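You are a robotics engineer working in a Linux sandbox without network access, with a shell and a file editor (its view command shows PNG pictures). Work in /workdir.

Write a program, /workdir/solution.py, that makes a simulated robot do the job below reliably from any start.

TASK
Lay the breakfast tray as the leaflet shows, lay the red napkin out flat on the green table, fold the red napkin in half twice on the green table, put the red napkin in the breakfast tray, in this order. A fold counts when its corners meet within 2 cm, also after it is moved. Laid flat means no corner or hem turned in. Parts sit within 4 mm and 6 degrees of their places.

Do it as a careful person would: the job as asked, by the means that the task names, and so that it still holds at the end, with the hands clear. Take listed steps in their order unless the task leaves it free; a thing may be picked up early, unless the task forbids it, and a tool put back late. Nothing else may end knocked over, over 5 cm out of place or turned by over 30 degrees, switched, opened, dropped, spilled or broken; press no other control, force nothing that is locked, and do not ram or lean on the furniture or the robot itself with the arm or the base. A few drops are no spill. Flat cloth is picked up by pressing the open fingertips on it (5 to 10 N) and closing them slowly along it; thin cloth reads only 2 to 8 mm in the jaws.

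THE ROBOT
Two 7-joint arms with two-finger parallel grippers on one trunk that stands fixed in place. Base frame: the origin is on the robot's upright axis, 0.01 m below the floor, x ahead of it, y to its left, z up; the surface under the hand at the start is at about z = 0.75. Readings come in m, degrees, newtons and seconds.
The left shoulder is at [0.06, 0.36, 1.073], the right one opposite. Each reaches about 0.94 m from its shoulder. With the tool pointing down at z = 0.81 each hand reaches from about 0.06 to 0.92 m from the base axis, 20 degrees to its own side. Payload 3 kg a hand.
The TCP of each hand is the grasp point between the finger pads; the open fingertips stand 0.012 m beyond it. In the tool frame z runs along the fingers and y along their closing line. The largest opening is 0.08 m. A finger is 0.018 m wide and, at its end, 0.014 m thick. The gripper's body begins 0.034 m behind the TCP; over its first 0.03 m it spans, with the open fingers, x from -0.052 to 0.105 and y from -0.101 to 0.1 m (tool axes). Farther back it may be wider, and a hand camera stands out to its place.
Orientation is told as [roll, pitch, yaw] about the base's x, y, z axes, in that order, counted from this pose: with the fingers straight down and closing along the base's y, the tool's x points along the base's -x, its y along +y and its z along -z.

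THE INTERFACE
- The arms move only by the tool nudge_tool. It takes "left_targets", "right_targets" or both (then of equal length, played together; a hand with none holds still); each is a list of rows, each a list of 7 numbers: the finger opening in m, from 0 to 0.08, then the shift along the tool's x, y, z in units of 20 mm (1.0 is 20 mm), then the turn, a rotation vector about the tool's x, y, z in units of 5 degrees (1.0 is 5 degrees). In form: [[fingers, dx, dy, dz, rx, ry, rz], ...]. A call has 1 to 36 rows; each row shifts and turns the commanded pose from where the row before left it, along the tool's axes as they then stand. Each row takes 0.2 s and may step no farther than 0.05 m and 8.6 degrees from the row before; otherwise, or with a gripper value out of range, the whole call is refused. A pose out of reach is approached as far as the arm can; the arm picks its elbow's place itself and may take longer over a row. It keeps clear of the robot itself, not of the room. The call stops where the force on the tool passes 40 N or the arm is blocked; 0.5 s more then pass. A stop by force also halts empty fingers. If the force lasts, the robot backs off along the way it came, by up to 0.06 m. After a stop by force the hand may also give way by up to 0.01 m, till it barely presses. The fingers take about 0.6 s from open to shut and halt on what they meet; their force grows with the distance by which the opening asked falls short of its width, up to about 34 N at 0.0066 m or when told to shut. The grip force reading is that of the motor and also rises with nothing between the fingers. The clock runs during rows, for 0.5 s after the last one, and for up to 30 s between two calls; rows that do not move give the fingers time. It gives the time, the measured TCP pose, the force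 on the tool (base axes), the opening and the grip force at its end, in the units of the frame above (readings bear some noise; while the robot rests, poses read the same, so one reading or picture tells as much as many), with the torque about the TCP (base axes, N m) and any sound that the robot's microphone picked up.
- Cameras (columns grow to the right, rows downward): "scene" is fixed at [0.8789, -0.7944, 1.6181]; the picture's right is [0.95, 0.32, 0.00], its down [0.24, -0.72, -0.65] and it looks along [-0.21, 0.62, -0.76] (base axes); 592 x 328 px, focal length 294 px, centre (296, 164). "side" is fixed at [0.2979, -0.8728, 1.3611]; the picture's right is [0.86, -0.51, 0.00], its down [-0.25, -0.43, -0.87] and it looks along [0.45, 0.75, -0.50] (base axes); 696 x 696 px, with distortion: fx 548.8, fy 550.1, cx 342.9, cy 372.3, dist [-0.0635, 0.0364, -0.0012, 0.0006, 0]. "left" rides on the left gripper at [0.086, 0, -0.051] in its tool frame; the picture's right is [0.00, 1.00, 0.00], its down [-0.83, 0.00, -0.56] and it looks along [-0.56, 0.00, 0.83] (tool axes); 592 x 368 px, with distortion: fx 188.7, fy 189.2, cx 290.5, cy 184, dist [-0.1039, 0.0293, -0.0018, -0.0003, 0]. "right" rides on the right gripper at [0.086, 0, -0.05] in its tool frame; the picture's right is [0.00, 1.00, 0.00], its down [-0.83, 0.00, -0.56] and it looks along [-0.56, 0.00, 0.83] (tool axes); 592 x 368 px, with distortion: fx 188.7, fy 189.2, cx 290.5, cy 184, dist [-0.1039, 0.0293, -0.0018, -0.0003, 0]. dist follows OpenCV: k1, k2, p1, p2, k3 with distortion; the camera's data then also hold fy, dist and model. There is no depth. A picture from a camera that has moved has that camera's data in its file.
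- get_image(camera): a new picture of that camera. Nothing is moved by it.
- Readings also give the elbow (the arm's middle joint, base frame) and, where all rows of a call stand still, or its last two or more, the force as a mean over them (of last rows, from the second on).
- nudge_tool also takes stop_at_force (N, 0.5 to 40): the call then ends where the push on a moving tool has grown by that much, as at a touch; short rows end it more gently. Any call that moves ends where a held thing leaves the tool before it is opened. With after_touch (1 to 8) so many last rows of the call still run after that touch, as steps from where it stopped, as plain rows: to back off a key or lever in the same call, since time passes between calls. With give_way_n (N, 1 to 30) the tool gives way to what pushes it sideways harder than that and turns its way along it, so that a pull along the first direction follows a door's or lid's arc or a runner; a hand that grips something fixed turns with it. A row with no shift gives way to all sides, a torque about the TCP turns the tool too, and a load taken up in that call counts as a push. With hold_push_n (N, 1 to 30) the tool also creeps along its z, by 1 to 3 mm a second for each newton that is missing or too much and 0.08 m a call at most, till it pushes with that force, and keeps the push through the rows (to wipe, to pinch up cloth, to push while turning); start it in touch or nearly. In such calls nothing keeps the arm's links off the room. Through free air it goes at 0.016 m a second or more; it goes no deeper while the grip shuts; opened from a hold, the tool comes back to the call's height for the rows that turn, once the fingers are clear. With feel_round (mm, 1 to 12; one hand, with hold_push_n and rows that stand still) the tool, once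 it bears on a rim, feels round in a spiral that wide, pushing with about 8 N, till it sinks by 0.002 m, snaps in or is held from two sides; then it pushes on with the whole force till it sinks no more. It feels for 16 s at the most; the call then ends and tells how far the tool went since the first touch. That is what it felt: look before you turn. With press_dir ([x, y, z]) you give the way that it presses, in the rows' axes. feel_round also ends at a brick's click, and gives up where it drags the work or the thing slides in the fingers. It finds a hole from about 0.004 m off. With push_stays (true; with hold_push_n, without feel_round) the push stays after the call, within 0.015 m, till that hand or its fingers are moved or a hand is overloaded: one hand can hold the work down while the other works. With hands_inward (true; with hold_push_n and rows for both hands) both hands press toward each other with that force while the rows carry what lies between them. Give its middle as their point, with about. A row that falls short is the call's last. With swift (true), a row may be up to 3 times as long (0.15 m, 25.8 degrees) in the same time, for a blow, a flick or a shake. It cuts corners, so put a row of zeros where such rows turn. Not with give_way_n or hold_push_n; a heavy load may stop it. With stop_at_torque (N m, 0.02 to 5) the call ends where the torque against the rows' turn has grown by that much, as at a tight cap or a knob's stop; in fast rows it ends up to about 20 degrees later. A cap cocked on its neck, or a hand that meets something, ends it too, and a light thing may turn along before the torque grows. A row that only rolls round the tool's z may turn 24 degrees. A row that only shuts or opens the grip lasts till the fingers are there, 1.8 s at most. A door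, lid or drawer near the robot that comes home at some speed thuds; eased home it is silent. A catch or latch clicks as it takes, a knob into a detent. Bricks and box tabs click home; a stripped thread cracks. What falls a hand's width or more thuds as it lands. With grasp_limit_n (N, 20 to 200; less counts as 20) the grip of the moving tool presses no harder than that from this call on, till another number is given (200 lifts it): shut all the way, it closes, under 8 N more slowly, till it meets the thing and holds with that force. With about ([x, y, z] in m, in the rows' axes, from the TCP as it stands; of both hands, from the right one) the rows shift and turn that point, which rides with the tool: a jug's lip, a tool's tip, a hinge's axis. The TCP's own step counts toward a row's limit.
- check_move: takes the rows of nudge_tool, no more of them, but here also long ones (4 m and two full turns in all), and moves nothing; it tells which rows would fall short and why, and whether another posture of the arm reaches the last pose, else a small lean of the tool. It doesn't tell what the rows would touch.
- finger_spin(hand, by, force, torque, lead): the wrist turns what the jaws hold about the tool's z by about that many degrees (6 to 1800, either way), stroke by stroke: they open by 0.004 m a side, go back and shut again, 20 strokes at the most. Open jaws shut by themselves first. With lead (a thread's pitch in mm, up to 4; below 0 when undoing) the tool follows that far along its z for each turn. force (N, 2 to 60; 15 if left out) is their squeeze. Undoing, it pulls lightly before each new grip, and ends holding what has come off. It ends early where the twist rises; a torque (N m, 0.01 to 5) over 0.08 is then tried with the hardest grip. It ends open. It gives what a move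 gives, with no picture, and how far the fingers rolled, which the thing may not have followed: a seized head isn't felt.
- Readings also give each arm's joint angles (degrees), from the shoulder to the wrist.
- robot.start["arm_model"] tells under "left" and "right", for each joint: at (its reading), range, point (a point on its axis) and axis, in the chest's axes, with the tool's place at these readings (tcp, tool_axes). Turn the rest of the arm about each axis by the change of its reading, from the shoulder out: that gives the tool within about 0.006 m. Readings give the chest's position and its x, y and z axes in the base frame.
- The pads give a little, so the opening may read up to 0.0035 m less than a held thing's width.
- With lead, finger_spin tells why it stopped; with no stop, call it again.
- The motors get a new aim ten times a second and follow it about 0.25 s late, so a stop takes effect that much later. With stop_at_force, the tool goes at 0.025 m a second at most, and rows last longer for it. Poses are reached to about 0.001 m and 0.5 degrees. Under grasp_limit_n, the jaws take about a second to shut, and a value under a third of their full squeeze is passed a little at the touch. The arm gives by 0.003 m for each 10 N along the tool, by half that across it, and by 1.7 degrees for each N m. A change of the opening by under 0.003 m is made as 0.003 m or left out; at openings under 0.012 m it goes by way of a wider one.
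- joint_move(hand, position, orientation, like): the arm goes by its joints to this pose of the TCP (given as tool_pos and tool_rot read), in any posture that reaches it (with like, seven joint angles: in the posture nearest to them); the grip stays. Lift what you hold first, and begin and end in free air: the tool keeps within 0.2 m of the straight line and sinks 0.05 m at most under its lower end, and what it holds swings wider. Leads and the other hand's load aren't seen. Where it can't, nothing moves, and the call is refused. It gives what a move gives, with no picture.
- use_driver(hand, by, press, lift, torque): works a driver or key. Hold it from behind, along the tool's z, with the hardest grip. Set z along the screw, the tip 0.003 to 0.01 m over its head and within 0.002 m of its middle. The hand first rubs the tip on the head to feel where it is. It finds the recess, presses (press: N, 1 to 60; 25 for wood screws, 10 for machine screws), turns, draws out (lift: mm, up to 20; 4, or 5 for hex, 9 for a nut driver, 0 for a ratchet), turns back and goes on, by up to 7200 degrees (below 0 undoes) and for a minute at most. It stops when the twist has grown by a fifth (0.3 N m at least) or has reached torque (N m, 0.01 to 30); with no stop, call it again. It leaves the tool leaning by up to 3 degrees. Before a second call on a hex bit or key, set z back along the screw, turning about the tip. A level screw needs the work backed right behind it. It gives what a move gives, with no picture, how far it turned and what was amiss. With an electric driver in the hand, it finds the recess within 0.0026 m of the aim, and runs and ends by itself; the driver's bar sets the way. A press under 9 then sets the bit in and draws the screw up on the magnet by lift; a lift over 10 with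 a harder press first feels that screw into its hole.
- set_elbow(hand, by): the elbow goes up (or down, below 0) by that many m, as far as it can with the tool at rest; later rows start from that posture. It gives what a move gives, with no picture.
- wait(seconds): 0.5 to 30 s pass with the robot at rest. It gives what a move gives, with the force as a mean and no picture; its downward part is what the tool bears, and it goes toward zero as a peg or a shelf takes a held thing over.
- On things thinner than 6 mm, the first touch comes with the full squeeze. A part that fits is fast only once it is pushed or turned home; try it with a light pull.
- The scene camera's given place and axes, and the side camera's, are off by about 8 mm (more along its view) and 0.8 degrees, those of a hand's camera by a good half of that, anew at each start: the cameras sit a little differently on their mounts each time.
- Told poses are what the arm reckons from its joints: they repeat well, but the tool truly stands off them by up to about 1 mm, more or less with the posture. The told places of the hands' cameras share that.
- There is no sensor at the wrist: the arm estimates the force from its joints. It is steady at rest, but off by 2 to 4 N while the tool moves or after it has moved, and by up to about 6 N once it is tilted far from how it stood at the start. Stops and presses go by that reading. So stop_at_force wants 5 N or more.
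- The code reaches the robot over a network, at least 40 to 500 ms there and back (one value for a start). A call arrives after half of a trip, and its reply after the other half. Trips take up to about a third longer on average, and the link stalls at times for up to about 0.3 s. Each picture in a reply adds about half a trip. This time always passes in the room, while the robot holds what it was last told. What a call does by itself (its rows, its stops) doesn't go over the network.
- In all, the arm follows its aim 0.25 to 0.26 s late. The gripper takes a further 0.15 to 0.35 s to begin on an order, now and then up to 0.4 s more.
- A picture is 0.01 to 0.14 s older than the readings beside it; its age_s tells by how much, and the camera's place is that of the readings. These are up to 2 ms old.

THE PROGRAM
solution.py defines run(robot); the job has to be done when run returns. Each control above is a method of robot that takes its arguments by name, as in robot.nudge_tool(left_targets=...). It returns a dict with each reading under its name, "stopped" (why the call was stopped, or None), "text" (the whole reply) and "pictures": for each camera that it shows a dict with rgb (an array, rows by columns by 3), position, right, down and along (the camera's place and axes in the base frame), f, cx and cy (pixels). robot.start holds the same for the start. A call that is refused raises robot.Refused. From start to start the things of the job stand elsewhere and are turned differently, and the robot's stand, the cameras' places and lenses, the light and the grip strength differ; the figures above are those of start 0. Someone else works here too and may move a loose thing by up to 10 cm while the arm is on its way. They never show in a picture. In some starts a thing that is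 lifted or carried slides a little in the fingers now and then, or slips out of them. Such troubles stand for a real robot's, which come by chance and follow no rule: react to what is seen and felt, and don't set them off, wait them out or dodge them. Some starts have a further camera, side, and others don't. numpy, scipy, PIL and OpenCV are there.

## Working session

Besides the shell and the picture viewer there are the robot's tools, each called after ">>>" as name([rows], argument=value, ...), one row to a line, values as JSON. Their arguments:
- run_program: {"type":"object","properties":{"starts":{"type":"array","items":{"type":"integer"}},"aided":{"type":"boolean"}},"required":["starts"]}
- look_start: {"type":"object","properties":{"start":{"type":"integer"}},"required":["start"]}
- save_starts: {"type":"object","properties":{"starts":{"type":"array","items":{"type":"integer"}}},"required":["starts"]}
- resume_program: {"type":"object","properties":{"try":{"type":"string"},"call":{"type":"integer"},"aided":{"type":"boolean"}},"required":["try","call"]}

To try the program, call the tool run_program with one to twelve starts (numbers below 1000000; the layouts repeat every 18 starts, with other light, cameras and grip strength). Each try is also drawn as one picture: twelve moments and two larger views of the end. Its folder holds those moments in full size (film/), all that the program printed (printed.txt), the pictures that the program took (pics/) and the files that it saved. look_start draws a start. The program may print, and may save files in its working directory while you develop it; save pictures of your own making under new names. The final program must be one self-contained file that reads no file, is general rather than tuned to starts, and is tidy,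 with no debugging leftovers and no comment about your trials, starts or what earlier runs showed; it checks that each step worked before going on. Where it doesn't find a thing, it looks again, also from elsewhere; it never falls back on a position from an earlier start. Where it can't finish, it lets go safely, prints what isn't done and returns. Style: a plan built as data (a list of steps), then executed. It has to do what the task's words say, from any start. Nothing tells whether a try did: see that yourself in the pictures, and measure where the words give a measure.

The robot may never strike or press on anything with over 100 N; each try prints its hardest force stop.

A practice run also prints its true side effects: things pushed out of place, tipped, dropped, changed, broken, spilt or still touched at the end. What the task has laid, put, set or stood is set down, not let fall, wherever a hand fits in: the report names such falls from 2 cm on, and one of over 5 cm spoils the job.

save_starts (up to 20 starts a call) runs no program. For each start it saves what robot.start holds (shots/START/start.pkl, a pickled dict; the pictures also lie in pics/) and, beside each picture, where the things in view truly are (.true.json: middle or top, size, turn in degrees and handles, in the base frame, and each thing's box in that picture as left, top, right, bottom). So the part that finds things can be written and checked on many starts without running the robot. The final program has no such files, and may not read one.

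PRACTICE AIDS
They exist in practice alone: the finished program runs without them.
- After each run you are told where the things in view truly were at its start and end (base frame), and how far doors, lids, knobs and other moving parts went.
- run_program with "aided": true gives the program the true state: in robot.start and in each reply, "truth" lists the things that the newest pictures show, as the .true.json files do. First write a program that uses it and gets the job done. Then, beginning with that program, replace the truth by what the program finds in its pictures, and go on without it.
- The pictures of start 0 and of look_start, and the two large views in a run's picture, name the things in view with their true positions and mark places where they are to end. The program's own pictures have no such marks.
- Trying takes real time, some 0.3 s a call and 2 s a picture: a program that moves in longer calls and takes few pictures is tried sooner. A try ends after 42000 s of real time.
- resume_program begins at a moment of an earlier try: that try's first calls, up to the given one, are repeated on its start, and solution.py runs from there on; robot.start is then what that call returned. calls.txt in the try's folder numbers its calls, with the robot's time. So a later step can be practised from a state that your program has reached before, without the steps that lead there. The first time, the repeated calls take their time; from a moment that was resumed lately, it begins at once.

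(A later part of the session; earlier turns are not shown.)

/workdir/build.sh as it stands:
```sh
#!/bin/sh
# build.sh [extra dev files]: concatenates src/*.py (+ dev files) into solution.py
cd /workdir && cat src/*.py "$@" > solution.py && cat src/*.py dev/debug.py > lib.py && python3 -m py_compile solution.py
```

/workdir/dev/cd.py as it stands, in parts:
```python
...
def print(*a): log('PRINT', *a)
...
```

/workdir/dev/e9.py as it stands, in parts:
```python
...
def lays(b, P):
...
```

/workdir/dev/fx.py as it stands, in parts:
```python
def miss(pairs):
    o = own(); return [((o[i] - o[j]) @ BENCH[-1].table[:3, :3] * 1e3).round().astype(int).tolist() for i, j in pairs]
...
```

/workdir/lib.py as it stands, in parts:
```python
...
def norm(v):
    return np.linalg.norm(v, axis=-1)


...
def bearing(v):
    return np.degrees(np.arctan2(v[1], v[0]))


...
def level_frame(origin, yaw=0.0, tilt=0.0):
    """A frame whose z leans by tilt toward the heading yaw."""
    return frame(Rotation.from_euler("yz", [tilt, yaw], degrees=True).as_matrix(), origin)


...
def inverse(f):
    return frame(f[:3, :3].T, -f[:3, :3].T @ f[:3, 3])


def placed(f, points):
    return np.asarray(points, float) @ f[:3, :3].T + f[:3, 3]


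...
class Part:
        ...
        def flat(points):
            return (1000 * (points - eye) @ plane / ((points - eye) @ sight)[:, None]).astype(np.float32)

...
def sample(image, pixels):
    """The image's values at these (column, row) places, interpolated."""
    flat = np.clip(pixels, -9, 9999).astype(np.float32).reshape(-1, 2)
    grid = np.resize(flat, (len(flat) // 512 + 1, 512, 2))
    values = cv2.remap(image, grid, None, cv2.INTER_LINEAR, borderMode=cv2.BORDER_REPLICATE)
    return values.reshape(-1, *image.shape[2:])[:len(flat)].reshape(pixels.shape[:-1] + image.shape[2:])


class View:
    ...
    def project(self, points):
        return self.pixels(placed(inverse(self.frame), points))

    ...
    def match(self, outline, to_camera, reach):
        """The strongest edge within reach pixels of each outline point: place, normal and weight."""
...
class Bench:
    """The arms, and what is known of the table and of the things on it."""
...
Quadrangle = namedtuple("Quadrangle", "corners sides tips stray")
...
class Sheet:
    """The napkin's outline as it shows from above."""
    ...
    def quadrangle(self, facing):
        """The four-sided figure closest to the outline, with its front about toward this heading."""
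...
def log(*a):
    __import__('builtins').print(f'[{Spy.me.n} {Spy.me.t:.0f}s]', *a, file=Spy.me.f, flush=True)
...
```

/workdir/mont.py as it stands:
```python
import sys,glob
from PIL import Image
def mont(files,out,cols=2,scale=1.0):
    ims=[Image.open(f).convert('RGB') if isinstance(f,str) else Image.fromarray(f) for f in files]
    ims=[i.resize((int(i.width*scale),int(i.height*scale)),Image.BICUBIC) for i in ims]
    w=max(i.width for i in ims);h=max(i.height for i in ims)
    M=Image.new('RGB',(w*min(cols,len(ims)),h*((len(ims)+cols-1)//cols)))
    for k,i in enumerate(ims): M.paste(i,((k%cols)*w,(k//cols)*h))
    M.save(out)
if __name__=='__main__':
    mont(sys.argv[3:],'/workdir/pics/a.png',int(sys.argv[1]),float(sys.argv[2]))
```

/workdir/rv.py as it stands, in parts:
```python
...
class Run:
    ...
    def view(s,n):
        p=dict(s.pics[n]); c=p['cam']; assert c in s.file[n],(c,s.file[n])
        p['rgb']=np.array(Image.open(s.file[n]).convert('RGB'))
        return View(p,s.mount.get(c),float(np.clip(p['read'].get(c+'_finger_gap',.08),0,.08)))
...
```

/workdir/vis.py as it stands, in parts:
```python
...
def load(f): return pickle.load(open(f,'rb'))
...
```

```bash
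cd /workdir && python3 - <<'E'
import pickle,glob,numpy as np
from lib import *
seen={}
for f in sorted(glob.glob('runs/*/data.pkl')):
    s=int(f.split('start')[1].split('/')[0])
    try: D=pickle.load(open(f,'rb'))
    except Exception: continue
    if D.get('table') is not None: seen[s]=D
for s in sorted(seen):
    T=seen[s]['table']; I=inverse(T)
    print(s,T[:2,3].round(2),round(bearing(T[:,0])),'shoulders in table frame',placed(I,[[.06,.36,0],[.06,-.36,0]])[:,:2].round(2).tolist(),seen[s]['half'].round(3))
E
cat t1.py | head -40
```

```text
0 [0.76 0.03] 1 shoulders in table frame [[-0.69, 0.34], [-0.7, -0.38]] [0.343 0.493]
1 [ 0.66 -0.17] 12 shoulders in table frame [[-0.48, 0.64], [-0.63, -0.07]] [0.353 0.493]
2 [0.73 0.05] 10 shoulders in table frame [[-0.61, 0.42], [-0.73, -0.29]] [0.353 0.493]
3 [ 0.6  -0.07] 3 shoulders in table frame [[-0.52, 0.45], [-0.55, -0.27]] [0.353 0.492]
4 [ 0.75 -0.03] -6 shoulders in table frame [[-0.72, 0.31], [-0.64, -0.41]] [0.353 0.493]
5 [ 0.67 -0.15] -12 shoulders in table frame [[-0.7, 0.38], [-0.55, -0.33]] [0.352 0.493]
6 [ 0.71 -0.14] -10 shoulders in table frame [[-0.72, 0.39], [-0.6, -0.32]] [0.353 0.492]
7 [ 0.66 -0.13] 2 shoulders in table frame [[-0.58, 0.51], [-0.61, -0.21]] [0.352 0.493]
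8 [ 0.65 -0.12] -5 shoulders in table frame [[-0.63, 0.43], [-0.57, -0.29]] [0.353 0.492]
9 [ 0.65 -0.06] 4 shoulders in table frame [[-0.56, 0.46], [-0.61, -0.26]] [0.352 0.492]
10 [ 0.56 -0.14] -2 shoulders in table frame [[-0.52, 0.49], [-0.5, -0.23]] [0.355 0.492]
11 [ 0.73 -0.09] 6 shoulders in table frame [[-0.62, 0.52], [-0.7, -0.2]] [0.353 0.492]
12 [ 0.62 -0.05] 4 shoulders in table frame [[-0.53, 0.44], [-0.58, -0.28]] [0.353 0.493]
13 [0.72 0.07] 4 shoulders in table frame [[-0.64, 0.34], [-0.69, -0.37]] [0.351 0.492]
14 [ 0.78 -0.07] 2 shoulders in table frame [[-0.71, 0.45], [-0.73, -0.27]] [0.354 0.494]
15 [ 0.77 -0.1 ] -6 shoulders in table frame [[-0.75, 0.39], [-0.68, -0.32]] [0.351 0.495]
16 [ 0.61 -0.27] -5 shoulders in table frame [[-0.6, 0.58], [-0.54, -0.14]] [0.355 0.493]
17 [0.76 0.07] 8 shoulders in table frame [[-0.65, 0.39], [-0.75, -0.32]] [0.352 0.493]
19 [ 0.66 -0.17] 12 shoulders in table frame [[-0.49, 0.64], [-0.63, -0.07]] [0.354 0.493]
20 [ 0.64 -0.01] 10 shoulders in table frame [[-0.51, 0.47], [-0.63, -0.24]] [0.351 0.492]
27 [ 0.65 -0.06] 4 shoulders in table frame [[-0.56, 0.46], [-0.61, -0.26]] [0.353 0.493]
28 [ 0.56 -0.34] -2 shoulders in table frame [[-0.52, 0.69], [-0.5, -0.03]] [0.353 0.494]
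31 [0.72 0.07] 4 shoulders in table frame [[-0.64, 0.34], [-0.69, -0.37]] [0.352 0.493]
32 [ 0.78 -0.07] 2 shoulders in table frame [[-0.71, 0.45], [-0.72, -0.27]] [0.35  0.493]
34 [ 0.61 -0.27] -5 shoulders in table frame [[-0.6, 0.58], [-0.54, -0.14]] [0.353 0.491]
35 [0.76 0.07] 8 shoulders in table frame [[-0.65, 0.39], [-0.76, -0.32]] [0.354 0.493]
from rv import *
import time,sys
np.set_printoptions(precision=2,suppress=True)
def after_tray(d):
    R=Run('runs/'+d); ks=sorted(R.pics); N=[int(f[-8:-4]) for f in sorted(glob.glob(R.d+'/top_*'))]
    b=bench_of(R,[R.view(k) for k in [k for k in ks if k<N[0]-1][-6:-2]]); b.arms.can_follow=lambda p:True
    b.parts={p:R.true(N[0],p) for p in PARTS}; return R,b
class Fake:
    def __init__(s,f,l,w):
        c=placed(f,[[l/2,w/2,0],[-l/2,w/2,0],[-l/2,-w/2,0],[l/2,-w/2,0]]); s.c=c; s.edge=np.vstack([np.linspace(a,b,50) for a,b in zip(c,np.roll(c,-1,0))]); s.f=f
    def quadrangle(s,facing):
        k=int(round(wrapped(facing-bearing(s.f[:,0]))/90)); c=np.roll(s.c,-k,0); return Quadrangle(c,norm(np.roll(c,-1,0)-c),c,0)
Lift.get_ready=lambda *a:None; Lift.press_and_slide=lambda l,m:print('   ',round(l.span(),3),[(round(p.pose[5]),round(p.pose[4])) for p in l.pinches.values()],end='')
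if __name__=='__main__':
  for d in sys.argv[1:]:
    R,b=after_tray(d); yaw=bearing(b.table[:,0]); T=lambda l:f'{(placed(inverse(b.table),l[1][:3])[:2]*100).round().astype(int)}{l[0]:.1f}'
    st={hand: pose([0, 0.12 * SIDE[hand], 0]) for hand in HANDS}; out=[]
    for w in (0,180):
        l=find_lanes(b,st,BY_A_HEM,[yaw+w])[0]; lane=l[1]; out.append(T(l))
        o=list(lifts_to_fold(b,Fake(level_frame(at_height(behind(lane,.165,0)[:3],b.top),lane[3]),NAPKIN,NAPKIN),FIRST_FOLD)); out.append(f'n{len(o)}'); c=Fake(level_frame(at_height(behind(lane,.165,0)[:3],b.top),lane[3]),NAPKIN,NAPKIN).c; out.append(str([pull_taut(b,c[k::2],.54) for k in (0,1)]))
    if o:
        lift,lane,dr=o[0]; out.append(f'F1 run{dr.run:.2f}'+T(find_lanes(b,lift.stance(),dr,[lane[3]])[0])+f'@{lane[3]-yaw:.0f}'); b.creases=np.r_[lane[3],0]; ns=[]
        for turn,dx,dy in ((0,0,0),(8,0,0),(-8,0,0),(0,.02,0),(0,-.02,0),(0,0,.02),(0,0,-.02)):
            o=list(lifts_to_fold(b,Fake(level_frame(at_height(behind(lane,.078,0)[:3]+[dx,dy,0],b.top),lane[3]+turn),NAPKIN/2,NAPKIN),SECOND_FOLD)); ns.append(len(o))
            if o and len(ns)==1: out.append('F2 '+T(find_lanes(b,o[0][0].stance(),SECOND_FOLD.drape,[o[0][1][3]])[0])+f'@{o[0][1][3]-yaw:.0f}')
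        out.append(str(ns))
    print(d[9:],b.table[:2,3],round(yaw),*out,flush=True)
```

```bash
cd /workdir && cat > t17.py <<'E'
"""lays from two adjacent thin grips: face, where corner 4 was, direction, result by corner"""
import re,glob,sys,numpy as np,collections
def face(o): o=np.array(o); return '+' if np.cross(o[1]-o[0],o[2]-o[1])[2]>0 else '-'
G=collections.defaultdict(list); F=[]
for f in sorted(sum((glob.glob(f'runs/{a}_start*/log.txt') for a in sys.argv[1:]),[])):
    cur=None; P=[]; laid=None; fold=0
    for l in open(f):
        m=re.match(r'\[(\d+) (\d+)s\] (.*)',l)
        if not m: continue
        n,t,x=m.groups()
        if x.startswith('sheet') and '([[' in x:
            o,op,top=eval(x[x.index('([['):])
            if laid is not None and len(P)==2 and cur and not fold:
                c=np.array(cur[0])[:,:2]; d=[np.linalg.norm(c-p[0],axis=1) for p in P]; k=[int(a.argmin()) for a in d]
                if max(a.min() for a in d)<62 and (k[0]-k[1])%2 and max(p[1] for p in P)<2.55:
                    G[face(o),'held4' if 3 in k else 'trail4','same' if face(o)==face(cur[0]) else 'flip'].append(round(op*100))
            cur=(o,op); P=[]; laid=None
        elif x.startswith('PINCH'):
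            w=re.match(r'PINCH \w gap (\S+) (\S+) (\[.*?\])',x)
            if w[2]!='MISS': P.append((np.array(eval(w[3])),float(w[2])))
        elif x.startswith('lay '): laid=x
        elif x.startswith('FOLD '): fold=int(x.split()[1]); f1=None
        elif x.startswith('F1 ') and fold==1: f1=eval(x[3:x.index(']]')+2]); z=[q[2] for q in cur[0]]; fc=face(cur[0])
        elif x.startswith('push_over') and fold==1 and f1:
            o=np.array(eval(x[10:])); fr=[i for i in range(4) if f1[i][0]>0]; bk=[i for i in range(4) if f1[i][0]<0]
            F.append((fc,'4front' if 3 in fr else '4back',z,[(i+1,(o[i]-o[min(bk,key=lambda j:abs(o[j][1]-o[i][1]))])[:2].tolist()) for i in fr],f[5:-8]))
        if x.startswith(('FOLDED','locate')): fold=0
for k in sorted(G): print(*k,len(G[k]),sorted(G[k]))
for r in sorted(F): print(*r)
E
python3 t17.py 051 063 042
```

```text
+ held4 flip 4 [68, 91, 96, 97]
+ held4 same 52 [50, 54, 69, 76, 77, 77, 77, 79, 80, 82, 83, 83, 84, 85, 85, 85, 85, 85, 86, 87, 87, 88, 88, 89, 89, 90, 90, 90, 90, 91, 92, 92, 92, 93, 93, 94, 94, 94, 95, 95, 96, 96, 96, 97, 97, 97, 97, 98, 98, 98, 99, 99]
+ trail4 flip 1 [94]
+ trail4 same 70 [42, 72, 75, 76, 77, 78, 78, 79, 79, 82, 82, 83, 84, 85, 86, 86, 87, 88, 88, 88, 88, 88, 89, 89, 89, 89, 89, 90, 90, 90, 90, 90, 91, 91, 92, 92, 92, 92, 92, 92, 92, 92, 93, 93, 93, 93, 93, 93, 93, 93, 93, 93, 93, 93, 94, 94, 94, 95, 95, 95, 96, 96, 96, 97, 97, 97, 98, 98, 98, 99]
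- held4 flip 4 [43, 51, 88, 96]
- held4 same 22 [70, 75, 77, 81, 83, 86, 87, 88, 88, 91, 92, 93, 93, 93, 95, 95, 95, 95, 96, 97, 98, 98]
- trail4 flip 2 [77, 78]
- trail4 same 19 [77, 80, 82, 82, 83, 84, 85, 86, 87, 89, 90, 94, 94, 95, 95, 96, 96, 97, 97]
+ 4back [1, 3, 2, 2] [(2, [10, -7]), (3, [-2, 3])] 042_start13
+ 4back [7, 5, 1, 9] [(1, [10, -10]), (2, [10, -1])] 042_start4
+ 4front [1, 1, 1, 1] [(3, [11, -8]), (4, [7, -6])] 051_start31
+ 4front [1, 1, 1, 10] [(1, [6, 2]), (4, [16, 3])] 051_start20
+ 4front [1, 1, 1, 13] [(1, [9, 6]), (4, [34, 20])] 051_start20
+ 4front [1, 6, 3, 5] [(3, [10, -10]), (4, [10, -6])] 051_start0
+ 4front [1, 7, 2, 1] [(3, [16, -2]), (4, [7, -8])] 051_start0
+ 4front [1, 8, 15, 6] [(1, [4, 10]), (4, [-1, -3])] 051_start3
+ 4front [2, 0, 0, 12] [(3, [12, 0]), (4, [29, -25])] 042_start2
+ 4front [2, 11, 1, 1] [(3, [5, -8]), (4, [6, 5])] 042_start9
+ 4front [3, 19, 1, 1] [(3, [3, -19]), (4, [-3, -8])] 042_start9
+ 4front [7, 1, 0, 11] [(3, [8, 1]), (4, [4, 5])] 042_start2
- 4back [13, 1, 1, 1] [(2, [6, -4]), (3, [9, -3])] 042_start10
- 4front [0, 0, 7, 0] [(1, [9, 5]), (4, [11, 1])] 051_start6
- 4front [1, 1, 1, 1] [(1, [21, -22]), (4, [8, -16])] 051_start27
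- 4front [1, 1, 1, 1] [(3, [7, -3]), (4, [5, 5])] 063_start19
- 4front [1, 9, 8, 5] [(3, [14, 8]), (4, [21, 24])] 051_start31
```

```bash
cd /workdir
cat rv.py | head -40; python3 - <<'E'
from rv import *
from mont import mont
R=Run('runs/063_start19'); ims=[]
for n in (628,635,645,652,659):
    n=max(k for k in R.pics if k<=n); v=R.view(n); t=R.pics[n]['truth']; print(n,{k:(np.round(t[k].get('centre',t[k].get('top')),3).tolist(),t[k]['yaw']) for k in t if k=='breakfast tray'})
    ims.append(np.clip(v.rgb,0,255).astype(np.uint8))
mont(ims[1:],'pics/a.png',2,1.1)
E
```

```text
"""load a run's pictures as Views: R=Run(folder); R.view(n) with n the spy's call number"""
import pickle,glob,os,numpy as np,cv2
from PIL import Image
import lib
from lib import *
from mont import mont
lib.log=lambda *a:None
class Run:
    def __init__(s,d):
        s.d=d; s.D=D=pickle.load(open(d+'/data.pkl','rb'))
        files=sorted([f for f in glob.glob(d+'/pics/*.png') if not os.path.basename(f).startswith('000_')],key=lambda f:int(os.path.basename(f).split('_')[0]))
        ks=sorted(D['pics']); files=files[-len(ks):]
        s.file=dict(zip(ks,files)); s.pics=D['pics']
        s.mount={}
        for h,(t,e) in D['mount'].items(): s.mount[h]=Mount(t); s.mount[h].error=e
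        s.table,s.half,s.tray=D['table'],D['half'],D['tray']
    def view(s,n):
        p=dict(s.pics[n]); c=p['cam']; assert c in s.file[n],(c,s.file[n])
        p['rgb']=np.array(Image.open(s.file[n]).convert('RGB'))
        return View(p,s.mount.get(c),float(np.clip(p['read'].get(c+'_finger_gap',.08),0,.08)))
    def truth(s,n): return s.pics[n]['truth']
    def true(s,n,part):
        t=s.truth(n).get(TRUE[part]); return None if t is None else level_frame(t['centre'],t['yaw']-90,t['tilt'])
def draw(v,items,centre=None,half=60,S=5):
    im=v.rgb.astype(np.uint8)
    if centre is None: x0=y0=0; 
    else:
        c=v.project(np.array(centre)); x0=int(np.clip(c[0]-half,0,im.shape[1]-2*half)); y0=int(np.clip(c[1]-half,0,im.shape[0]-2*half)); im=im[y0:y0+2*half,x0:x0+2*half]
    im=cv2.resize(im,None,fx=S,fy=S,interpolation=cv2.INTER_CUBIC)
    for it in items:
        if len(it)==3: shape,where,col=it; P=placed(where,shape(placed(inverse(where),v.eye)).points)
        else: P,col=it
        for p in v.project(np.array(P,float)): cv2.circle(im,(int((p[0]-x0+.5)*S),int((p[1]-y0+.5)*S)),2,col,-1)
    return im
class FakeArms(Arms):
    def __init__(s):
        s.shoulder={'left':np.array([.06,.36,1.073]),'right':np.array([.06,-.36,1.073])}
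def bench_of(R,views):
    b=Bench.__new__(Bench); b.arms=FakeArms(); b.table,b.table_half,b.tray=R.table,R.half,R.tray; b.parts={}; b.tried=[]; b.laid=set(); b.creases=np.zeros(2); b.lays=[]; b.map_table(views); return b
def chart_pic(b):
628 {'breakfast tray': ([0.579, -0.517, 0.749], -78.0)}
635 {'breakfast tray': ([0.579, -0.517, 0.749], -78.0)}
645 {'breakfast tray': ([0.578, -0.522, 0.749], -77.0)}
652 {'breakfast tray': ([0.578, -0.522, 0.749], -77.0)}
659 {'breakfast tray': ([0.572, -0.523, 0.749], -77.0)}
```

View /workdir/pics/a.png

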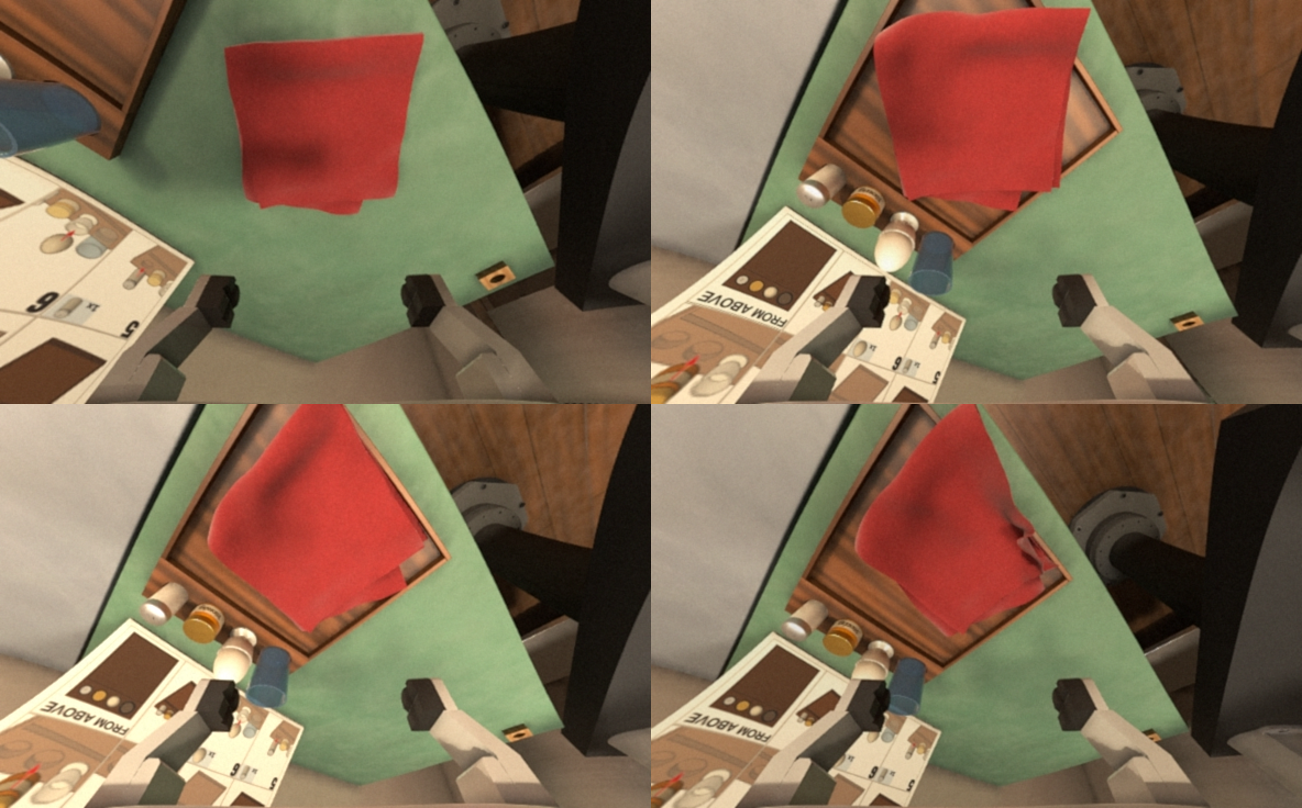

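```bash
cd /workdir && cat > t18.py <<'E'
"""silhouette figures against truth for nearly open napkins -> flat.pkl"""
from rv import *
import sys,re
out=[]
for d in sorted(sum((glob.glob(f'runs/{a}_start*') for a in sys.argv[1:]),[])):
    try: R=Run(d)
    except Exception: continue
    b=Bench.__new__(Bench); b.table,b.table_half=R.table,R.half; last=None
    for f in sorted(glob.glob(d+'/top_*')):
        n=int(f[-8:-4]); t=R.pics.get(n,{}).get('truth',{}).get('red napkin')
        if not t or t['lies_open']<.9 or n-1 not in R.pics or R.pics[n]['position'][2]<b.top+.3: continue
        o=np.array(t['own_corners'])
        if last is not None and abs(o-last).max()<.003: continue
        last=o; s=Sheet(b,[R.view(n-1),R.view(n)]); q=s.quadrangle(0); k=cdist(q.corners,o).argmin(1); crops=[]
        for i in range(4):
            g=level_frame(q.corners[i],bearing(q.corners.mean(0)-q.corners[i])-45); P=placed(g,np.dstack([*np.mgrid[-.02:.07:.001,-.02:.07:.001],np.zeros((91,91))[:len(np.arange(-.02,.07,.001)),:len(np.arange(-.02,.07,.001))]]))
            crops.append(np.hstack([sample(v.rgb,v.project(P)) for v in sorted(s.views,key=lambda v:norm(v.eye-q.corners[i]))]).astype(np.uint8))
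        out.append(dict(d=d[5:],n=n,open=t['lies_open'],area=s.openness,q=tuple(q),o=o[k]-[0,0,b.top],own=k+1,edge=s.edge,crops=crops,face=np.sign(np.cross(o[1]-o[0],o[2]-o[1])[2])))
pickle.dump(out,open('flat.pkl','wb'))
E
./build.sh dev/debug.py dev/cd.py dev/r3.py; OMP_NUM_THREADS=1 python3 t18.py 051 063 042 && python3 - <<'E'
import pickle,numpy as np
from lib import *
F=pickle.load(open('flat.pkl','rb')); print(len(F))
rows=[]
for f in F:
    q=Quadrangle(*f['q']); bl=cdist(q.corners,f['edge']).min(1); td=norm((q.corners-f['o'])[:,:2])
    area=cv2.contourArea(f['edge'][:,:2].astype(np.float32))**.5
    if q.stray<.02: rows.append((round(area*1e3),f['open'],sorted(((q.sides[:2]+q.sides[2:])*500).round().astype(int).tolist()),round(q.stray*1e3),' '.join(f"{round(a*1e3)}/{round(t*1e3)}z{round(z*1e3)}#{k}" for a,t,z,k in zip(bl,td,f['o'][:,2],f['own']) if a>.007 or t>.009)))
for r in sorted(rows)[::-1][:75]: print(*r)
E
```

```text
130
370 0.99 [367, 368] 5 
370 0.97 [367, 369] 7 
369 0.99 [368, 370] 10 10/12z13#4 9/6z1#2
369 0.99 [368, 369] 6 
369 0.98 [367, 372] 8 8/8z12#4
369 0.98 [367, 369] 5 
369 0.98 [366, 371] 17 17/19z23#2
368 0.98 [368, 373] 13 13/13z15#4
368 0.98 [367, 370] 11 11/11z18#4
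368 0.98 [366, 368] 12 12/17z12#4 9/9z13#2
368 0.98 [365, 371] 16 16/18z23#2
368 0.98 [365, 371] 6 
368 0.98 [365, 366] 12 
368 0.98 [364, 365] 11 
368 0.97 [362, 366] 10 6/18z2#4 8/7z1#1
367 0.98 [365, 366] 8 
367 0.97 [366, 367] 7 
367 0.97 [366, 367] 6 
367 0.97 [366, 366] 8 4/12z1#1 8/6z1#2
367 0.97 [365, 370] 18 18/18z21#4
367 0.97 [364, 365] 10 10/6z0#4
366 0.97 [365, 370] 19 9/6z2#3 19/21z23#2
366 0.97 [363, 366] 17 5/16z1#1 17/25z1#2
366 0.97 [362, 368] 10 10/9z19#2
366 0.96 [365, 366] 5 3/11z0#2
365 0.97 [367, 370] 9 
365 0.97 [363, 370] 5 
365 0.97 [363, 365] 17 17/27z0#2 0/9z7#1
365 0.97 [362, 371] 10 2/13z1#4
365 0.97 [362, 364] 6 6/12z6#3
365 0.96 [366, 372] 13 10/11z15#4 13/10z1#1
365 0.96 [365, 371] 13 13/14z15#4
365 0.96 [364, 368] 9 9/4z1#3
365 0.96 [363, 364] 12 8/6z0#2
365 0.96 [363, 363] 11 9/14z9#4
365 0.96 [362, 371] 7 2/11z0#3
365 0.96 [360, 361] 17 8/12z1#1 17/12z1#3
365 0.95 [360, 366] 17 17/30z0#2
365 0.95 [359, 371] 10 10/22z1#2 8/10z-3#4
364 0.96 [362, 363] 12 7/5z5#2 12/10z19#4 3/10z1#1
364 0.96 [360, 366] 4 
364 0.96 [360, 364] 5 2/11z1#1
364 0.96 [360, 363] 16 16/24z1#2
364 0.96 [360, 362] 8 
364 0.96 [359, 363] 6 2/10z1#3
364 0.96 [352, 369] 14 
364 0.95 [364, 365] 7 7/10z8#3
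364 0.95 [360, 367] 6 0/18z1#4
363 0.95 [363, 365] 15 12/4z1#1 15/22z1#2
363 0.95 [360, 364] 18 6/16z1#1 16/28z1#2
363 0.95 [358, 363] 14 7/10z1#4 8/7z1#3
363 0.95 [358, 361] 20 11/13z14#4 20/19z3#3
363 0.95 [357, 365] 15 11/7z1#3 15/18z14#4
363 0.95 [353, 365] 17 12/23z1#2 9/4z15#1 17/32z1#4
362 0.95 [362, 363] 12 12/14z16#4
362 0.95 [358, 359] 19 11/12z14#4 19/17z3#3
361 0.95 [359, 361] 17 8/20z1#1 11/21z1#2
361 0.95 [358, 363] 16 13/23z1#2 16/24z1#4
361 0.94 [356, 365] 10 8/6z0#3
361 0.94 [354, 365] 13 8/6z1#3 10/12z1#2 13/14z-11#1 8/8z1#4
361 0.94 [352, 360] 15 15/16z13#4 13/8z1#2
361 0.93 [359, 360] 13 11/7z1#2 13/12z-10#1 9/7z1#4
361 0.93 [355, 363] 9 1/20z1#1 8/9z7#2
361 0.93 [354, 361] 10 
360 0.95 [354, 362] 10 8/13z10#4 2/16z0#3
360 0.94 [360, 365] 19 19/35z0#2 6/11z0#3 3/12z5#4
360 0.94 [359, 359] 16 12/8z24#3 16/24z23#2
360 0.93 [347, 363] 13 
359 0.93 [357, 364] 16 1/17z1#1 16/26z1#2
359 0.93 [356, 360] 13 4/18z1#3 13/13z11#4
359 0.93 [354, 360] 7 5/15z13#1
359 0.93 [353, 357] 16 7/6z5#2 16/35z19#4
359 0.93 [347, 360] 14 14/15z14#4 12/13z1#2
359 0.93 [345, 364] 16 16/66z5#4
358 0.93 [355, 360] 18 18/34z0#2 2/15z0#1
```

```bash
cd /workdir && python3 - <<'E'
import pickle,numpy as np
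from lib import *
from mont import mont
F=pickle.load(open('flat.pkl','rb')); ims=[]
for f in F:
    q=Quadrangle(*f['q']); bl=cdist(q.corners,f['edge']).min(1); td=norm((q.corners-f['o'])[:,:2])
    area=cv2.contourArea(f['edge'][:,:2].astype(np.float32))**.5
    if q.stray<.02 and area>.3625:
        for a,t,z,k,c in zip(bl,td,f['o'][:,2],f['own'],f['crops']):
            if a>.0095 or t>.0125:
                im=cv2.resize((255*np.clip(c/np.percentile(c,99),0,1)**.8).astype(np.uint8),None,fx=1.3,fy=1.3); cv2.putText(im,f"{round(a*1e3)}/{round(t*1e3)} z{round(z*1e3)} #{k} {'+' if f['face']>0 else '-'}",(2,14),0,.5,(255,255,255),1); ims.append((z,im))
mont([i for z,i in sorted(ims,key=lambda r:r[0])],'pics/a.png',6,1)
E
```

```text
(no output)
```

View /workdir/pics/a.png

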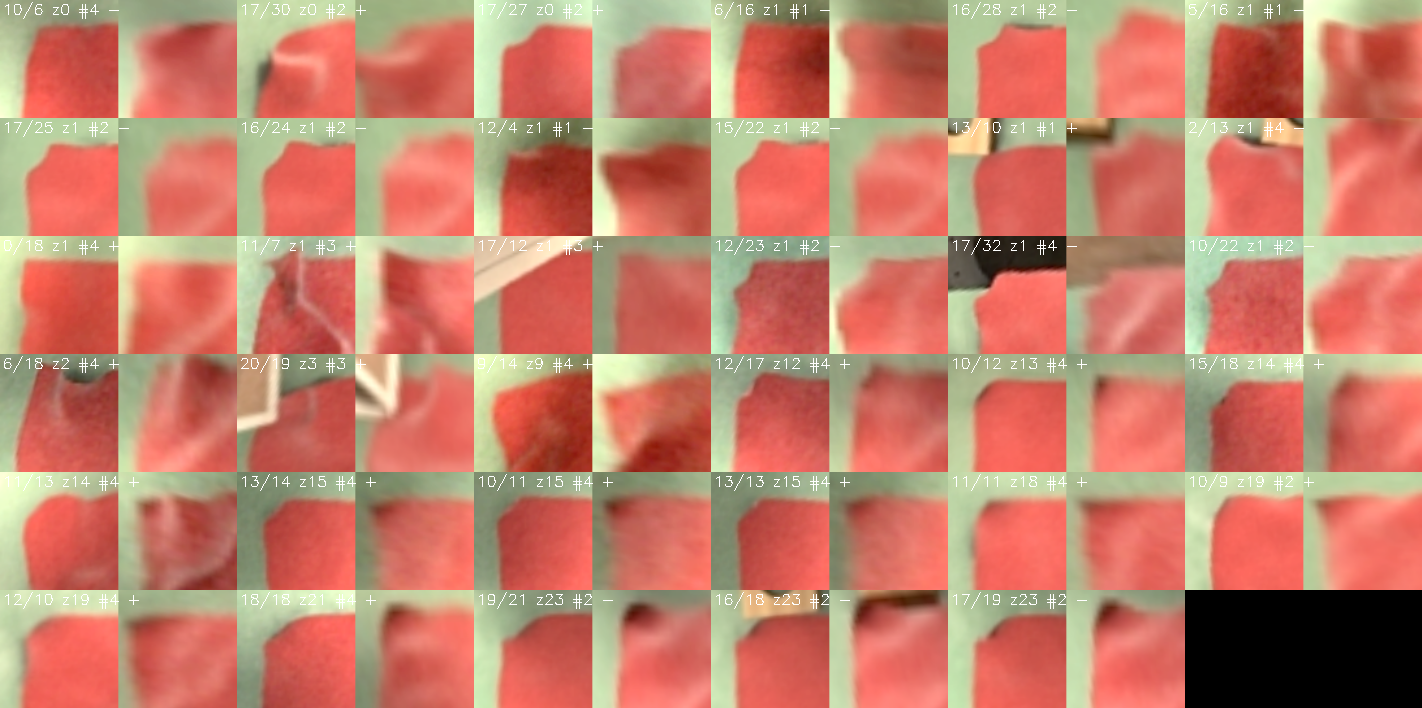

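```bash
cd /workdir && cp -r src src_old7 && cat ed.py && grep -n "masks\|\.slopes\|\.clear\b\|\.count\[" src/* | grep -v "^src/30_view.py" | cut -c1-170; grep -n "tried" src/70_parts.py | cut -c1-170; python3 - <<'E'
import pickle,numpy as np
from lib import *
F=pickle.load(open('flat.pkl','rb')); o=[]
for f in F:
    q=Quadrangle(*f['q']); area=cv2.contourArea(f['edge'][:,:2].astype(np.float32))**.5
    if q.stray<.011 and area>.3625:
        d=lambda c:np.diff(norm((c[:2]-c[2:])[:,:2]))[0]*1e3
        o.append((round(d(f['o'])),round(d(q.corners)),round(d(q.tips)),round(f['area'],2)))
print(o)
E
```

```text
def sub(f,a,b):
    s=open(f).read(); assert s.count(a)==1,(f,a,s.count(a)); open(f,'w').write(s.replace(a,b))
def fn(f,name,new):
    """replace the def/class `name` (top-level, or method if name starts with '.') with new text"""
    import ast
    s=open(f).read(); L=s.split('\n'); t=ast.parse(s)
    nodes=[n for n in (ast.walk(t) if name[0]=='.' else t.body) if getattr(n,'name',None)==name.lstrip('.') and isinstance(n,(ast.FunctionDef,ast.ClassDef)) and (n.col_offset>0)==(name[0]=='.')]
    assert len(nodes)==1,(name,len(nodes)); n=nodes[0]
    if new.strip(): L[n.lineno-1:n.end_lineno]=new.strip('\n').split('\n')
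    else:
        e=n.end_lineno
        while e<len(L) and not L[e].strip(): e+=1
        L[n.lineno-1:e]=[]
    open(f,'w').write('\n'.join(L))
src/40_world.py:12:        self.bare = self.count["green"] > 0
src/40_world.py:13:        self.covered = ~self.bare & (self.count["seen"] > 0)
src/40_world.py:18:        self.cloth = self.covered & (2 * self.count["red"] > self.count["seen"])
src/40_world.py:111:    green = patches(chart.opened(2 * chart.count["green"] > chart.count["seen"], 0.012))
src/40_world.py:122:    crosswise, _ = chart.rectangle(max(found, key=lambda patch: (chart.count["wood"][patch] > 0).sum()))
81:            + abs(p[4]) / 25 + abs(p[5] - MIDDLE_YAW[hand] / 2) / 300 + 2 * bench.times_tried(p))
176:    bench.tried.append(take)
185:    bench.tried = []
[(-15, -20, -12, np.float64(1.01)), (-19, -11, -9, np.float64(0.99)), (9, 0, 6, np.float64(1.02)), (4, 1, -1, np.float64(1.01)), (16, 13, 15, np.float64(1.0)), (7, 10, 5, np.float64(1.0)), (6, 8, 4, np.float64(1.01)), (7, 5, 7, np.float64(1.01)), (-13, 2, -9, np.float64(1.0)), (-24, -6, -18, np.float64(1.01)), (-5, -14, -7, np.float64(0.98)), (23, 23, 22, np.float64(0.99)), (18, 10, 16, np.float64(1.01)), (4, 4, 2, np.float64(1.02)), (0, 0, 5, np.float64(0.99)), (32, 27, 21, np.float64(0.99)), (13, 17, 14, np.float64(1.02)), (-8, -17, -9, np.float64(0.98)), (7, 14, 3, np.float64(0.99)), (-2, -4, -5, np.float64(1.0)), (14, 19, 13, np.float64(1.0)), (9, 12, 9, np.float64(0.99)), (13, 11, 15, np.float64(1.0)), (-9, -5, -6, np.float64(0.99)), (-21, -25, -21, np.float64(0.99)), (-18, -19, -17, np.float64(0.99)), (2, 8, 5, np.float64(0.99)), (4, 13, 7, np.float64(0.99)), (62, 41, 50, np.float64(0.99))]
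```

```bash
cd /workdir && cat > t19.py <<'E'
"""silhouette of the folded napkin against the true corner distances"""
import re,glob,sys,numpy as np
R={1:[],2:[]}
for f in sorted(sum((glob.glob(f'runs/{a}_start*/log.txt') for a in sys.argv[1:]),[])):
    sh=None;pre=None;fold=0;po=None
    for l in open(f):
        m=re.match(r'\[(\d+) (\d+)s\] (.*)',l)
        if not m: continue
        n,t,x=m.groups()
        w=re.match(r'sheet \[\s*(\d+)\s+(\d+)\s+(\d+)\s+(\d+)\] (\d+)',x)
        if w: sh=[int(a) for a in w.groups()]
        elif x.startswith('FOLD '): fold=int(x.split()[1]); po=None
        elif x.startswith('F1 '): pre=sh; f1=np.array(eval(x[3:x.index(']]')+2])); g=x[x.index(']]')+3:]
        elif x.startswith('push_over') and fold: po=np.array(eval(x[10:]))
        elif x.startswith('FOLDED'):
            if po is not None:
                fr=[i for i in range(4) if f1[i][0]>0]; bk=[i for i in range(4) if f1[i][0]<0]; r=sorted(eval(x[7:]))
                e=[(po[i]-po[min(bk,key=lambda j:abs(po[j][1]-po[i][1]))])[:2].tolist() for i in sorted(fr,key=lambda i:-po[i][1])] if fold==1 else (po[fr+bk]-po[bk].mean(0))[:,:2].astype(int).tolist()
                R[fold].append((r[1] if fold==1 else r[-1],e,'pre',pre,'post',sh,g,f[5:-8],n))
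            fold=0
for k in R:
    for r in sorted(R[k]): print(k,*[str(a).replace(', ',',') for a in r])
E
python3 t19.py 042 051 063
```

```text
1 8 [[7,-3],[5,5]] pre [370,366,375,373,9] post [182,370,183,372,8] [2.1,2.2] 063_start19 587
1 10 [[6,-4],[9,-3]] pre [360,345,367,365,7] post [373,185,370,187,10] [2.0,2.0] 042_start10 603
1 12 [[-2,3],[10,-7]] pre [364,360,371,366,10] post [187,370,182,376,8] [2.2,2.2] 042_start13 490
1 12 [[4,5],[8,1]] pre [376,376,351,369,6] post [191,374,181,367,7] [2.3,2.3] 042_start2 375
1 13 [[4,10],[-1,-3]] pre [362,373,376,358,8] post [178,379,191,379,7] [2.1,2.1] 051_start3 525
1 13 [[7,-6],[11,-8]] pre [374,370,365,367,5] post [188,377,182,376,12] [2.2,2.2] 051_start31 424
1 13 [[11,1],[9,5]] pre [363,368,357,356,11] post [372,179,367,189,7] [2.2,2.2] 051_start6 724
1 16 [[6,5],[5,-8]] pre [374,368,360,369,7] post [188,372,180,375,7] [2.4,2.4] 042_start9 660
1 16 [[7,-8],[16,-2]] pre [368,374,369,368,6] post [374,181,373,183,7] [2.3,2.3] 051_start0 389
1 16 [[10,-6],[10,-10]] pre [380,364,369,369,9] post [373,182,373,184,11] [2.3,2.3] 051_start0 750
1 17 [[6,2],[16,3]] pre [374,369,364,367,9] post [183,373,184,369,6] [2.2,2.2] 051_start20 396
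1 17 [[10,-1],[10,-10]] pre [376,373,366,362,6] post [379,182,375,182,10] [2.1,2.1] 042_start4 427
1 25 [[-3,-8],[3,-19]] pre [367,364,374,360,10] post [189,377,179,372,11] [2.4,2.4] 042_start9 597
1 31 [[8,-16],[21,-22]] pre [373,358,363,367,5] post [185,382,178,375,19] [2.2,2.2] 051_start27 459
1 31 [[14,8],[21,24]] pre [367,374,368,361,7] post [186,380,182,364,13] [2.2,2.2] 051_start31 819
1 38 [[29,-25],[12,0]] pre [375,374,373,363,5] post [188,373,185,373,6] [2.3,2.0] 042_start2 666
1 39 [[9,6],[34,20]] pre [374,370,373,366,11] post [183,373,186,372,8] [2.2,2.2] 051_start20 536
2 31 [[2,12],[21,15],[4,4],[-4,-4]] pre [179,377,175,382,7] post [189,189,193,178,16] [3.5,2.9] 042_start13 517
2 39 [[1,3],[7,-33],[13,5],[-13,-5]] pre [181,380,180,376,4] post [196,186,190,184,14] [2.3,3.2] 042_start2 693
2 44 [[22,-25],[-4,4],[-11,3],[11,-3]] pre [180,378,177,375,7] post [193,170,197,188,22] [13.7,3.2] 051_start20 422
2 60 [[43,10],[-9,-4],[13,10],[-13,-10]] pre [181,382,176,376,10] post [200,174,186,186,17] [5.2,14.3] 051_start31 451
2 62 [[11,-2],[-28,46],[-1,-2],[1,2]] pre [178,374,180,375,17] post [190,196,193,181,16] [2.9,3.2] 063_start19 615
2 86 [[35,-10],[-43,-48],[-9,-7],[9,7]] pre [372,178,373,180,6] post [226,160,188,187,26] [3.3,2.9] 051_start6 751
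2 118 [[20,-56],[-7,42],[-32,48],[32,-48]] pre [180,378,177,375,9] post [196,213,182,175,35] [2.9,14.0] 051_start20 562
2 126 [[26,63],[-29,-39],[-30,-48],[30,48]] pre [179,385,177,380,19] post [179,225,205,166,35] [14.1,3.4] 051_start27 486
2 144 [[-30,-65],[46,55],[-28,-45],[28,45]] pre [384,179,377,177,6] post [183,236,214,174,36] [2.1,3.2] 042_start4 455
2 157 [[33,-65],[-26,18],[-48,61],[48,-61]] pre [179,383,181,373,6] post [247,249,165,175,54] [2.4,2.5] 051_start3 551
2 160 [[24,83],[-35,-19],[30,67],[-30,-67]] pre [177,379,180,379,17] post [154,196,271,183,36] [15.0,2.9] 051_start0 416
2 207 [[30,81],[-24,-111],[37,86],[-37,-86]] pre [178,379,178,377,16] post [160,269,304,182,60] [15.0,14.4] 051_start0 777
```

```bash
cd /workdir && cat ex.sh; ls -d runs/0{35,36,37,38,39,40,41,43,44,45,46,47,48,49,50}_* | tr '\n' ' '; ls runs/047_start7 | head -20; for r in 038 039 040 041 047 048 049 050; do ./ex.sh $r 2>/dev/null | grep -E 'VARIANT|F[0-9] |FOLDED|push_over|HANG' | cut -c1-150 | head -14; done | head -90
```

```text
#!/bin/sh
for r in "$@"; do grep -hE "VARIANT|\] [FT][0-9]|Error|Setback|passed its|leant" runs/${r}_*/log.txt | sed 's/^\[[0-9]* [0-9]*s\] //; s/,//g' | cut -c1-150; done
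runs/035_start7 runs/036_start7 runs/037_start7 runs/038_start7 runs/039_start7 runs/040_start7 runs/041_start7 runs/043_start7 runs/044_start7 runs/045_start7 runs/046_start7 runs/047_start7 runs/048_start7 runs/049_start7 runs/050_start7 calls.txt
data.pkl
film
film.png
log.txt
pics
printed.txt
shot_0024.png
shot_0025.png
shot_0027.png
shot_0032.png
solution.py
top_0009.png
top_0012.png
top_0035.png
top_0038.png
VARIANT {'solo': 1 'tip': 45}
F0 [[-178 93 5] [184 88 1] [188 87 0] [-186 87 0]]
F1 [[-173 147 5] [179 143 1] [183 143 0] [-180 141 1]] [80.0 3.2]
F2 [[-7 55 0] [37 85 0] [42 81 0] [-7 45 0]] [80.0 3.2]
VARIANT {'to': 0.0 'lim': 20 'tip': 45}
F0 [[-178 93 5] [184 88 1] [189 87 0] [-186 87 0]]
F1 [[-155 91 6] [164 87 1] [168 86 0] [-163 84 0]] [5.9 3.5]
F2 [[-16 95 32] [9 87 25] [7 89 22] [-10 84 23]] [4.9 3.2]
VARIANT {'to': 0.006 'tg': 0.05 'ti': 0.003}
F0 [[-178 92 5] [183 88 1] [188 87 0] [-186 86 0]]
F1 [[-129 112 4] [163 88 1] [168 88 0] [-163 86 10]] [11.5 4.6]
F2 [[-16 104 48] [11 86 31] [8 82 21] [-17 77 22]] [5.9 4.6]
F3 [13 26 28 21 26 8]
VARIANT {'two': 0.025 'gap': 0.08 'push': 5 'cg': 0.055}
F0 [[-178 93 5] [184 88 1] [189 87 0] [-186 87 0]]
F1 [[-147 86 6] [139 92 1] [140 96 0] [-165 71 5]] [3.2 3.2]
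F2 [[-33 91 57] [12 87 49] [9 93 47] [-5 63 28]] [3.2 3.2]
F3 [9 5 58 8 62 60]
VARIANT {'way': 'across' 'gap': 0.056 'face': 0.032 'inset': 0.018 'rel': 'back' 'back': 0.05 'height': 0.075 'still': 0}
VARIANT {'way': 'across' 'gap': 0.056 'face': 0.012 'inset': 0.018 'rel': 'back' 'back': 0.035 'height': 0.06 'still': 0}
VARIANT {'way': 'across' 'gap': 0.056 'face': 0.03 'inset': 0.018 'rel': 'roll' 'back': 0.04 'height': 0.065 'still': 0 'pull': 0.06 'short': 0.06 'n'
VARIANT {'way': 'along' 'gap': 0.048 'face': 0.016 'inset': 0.014 'rel': 'hem' 'n': 6}
```

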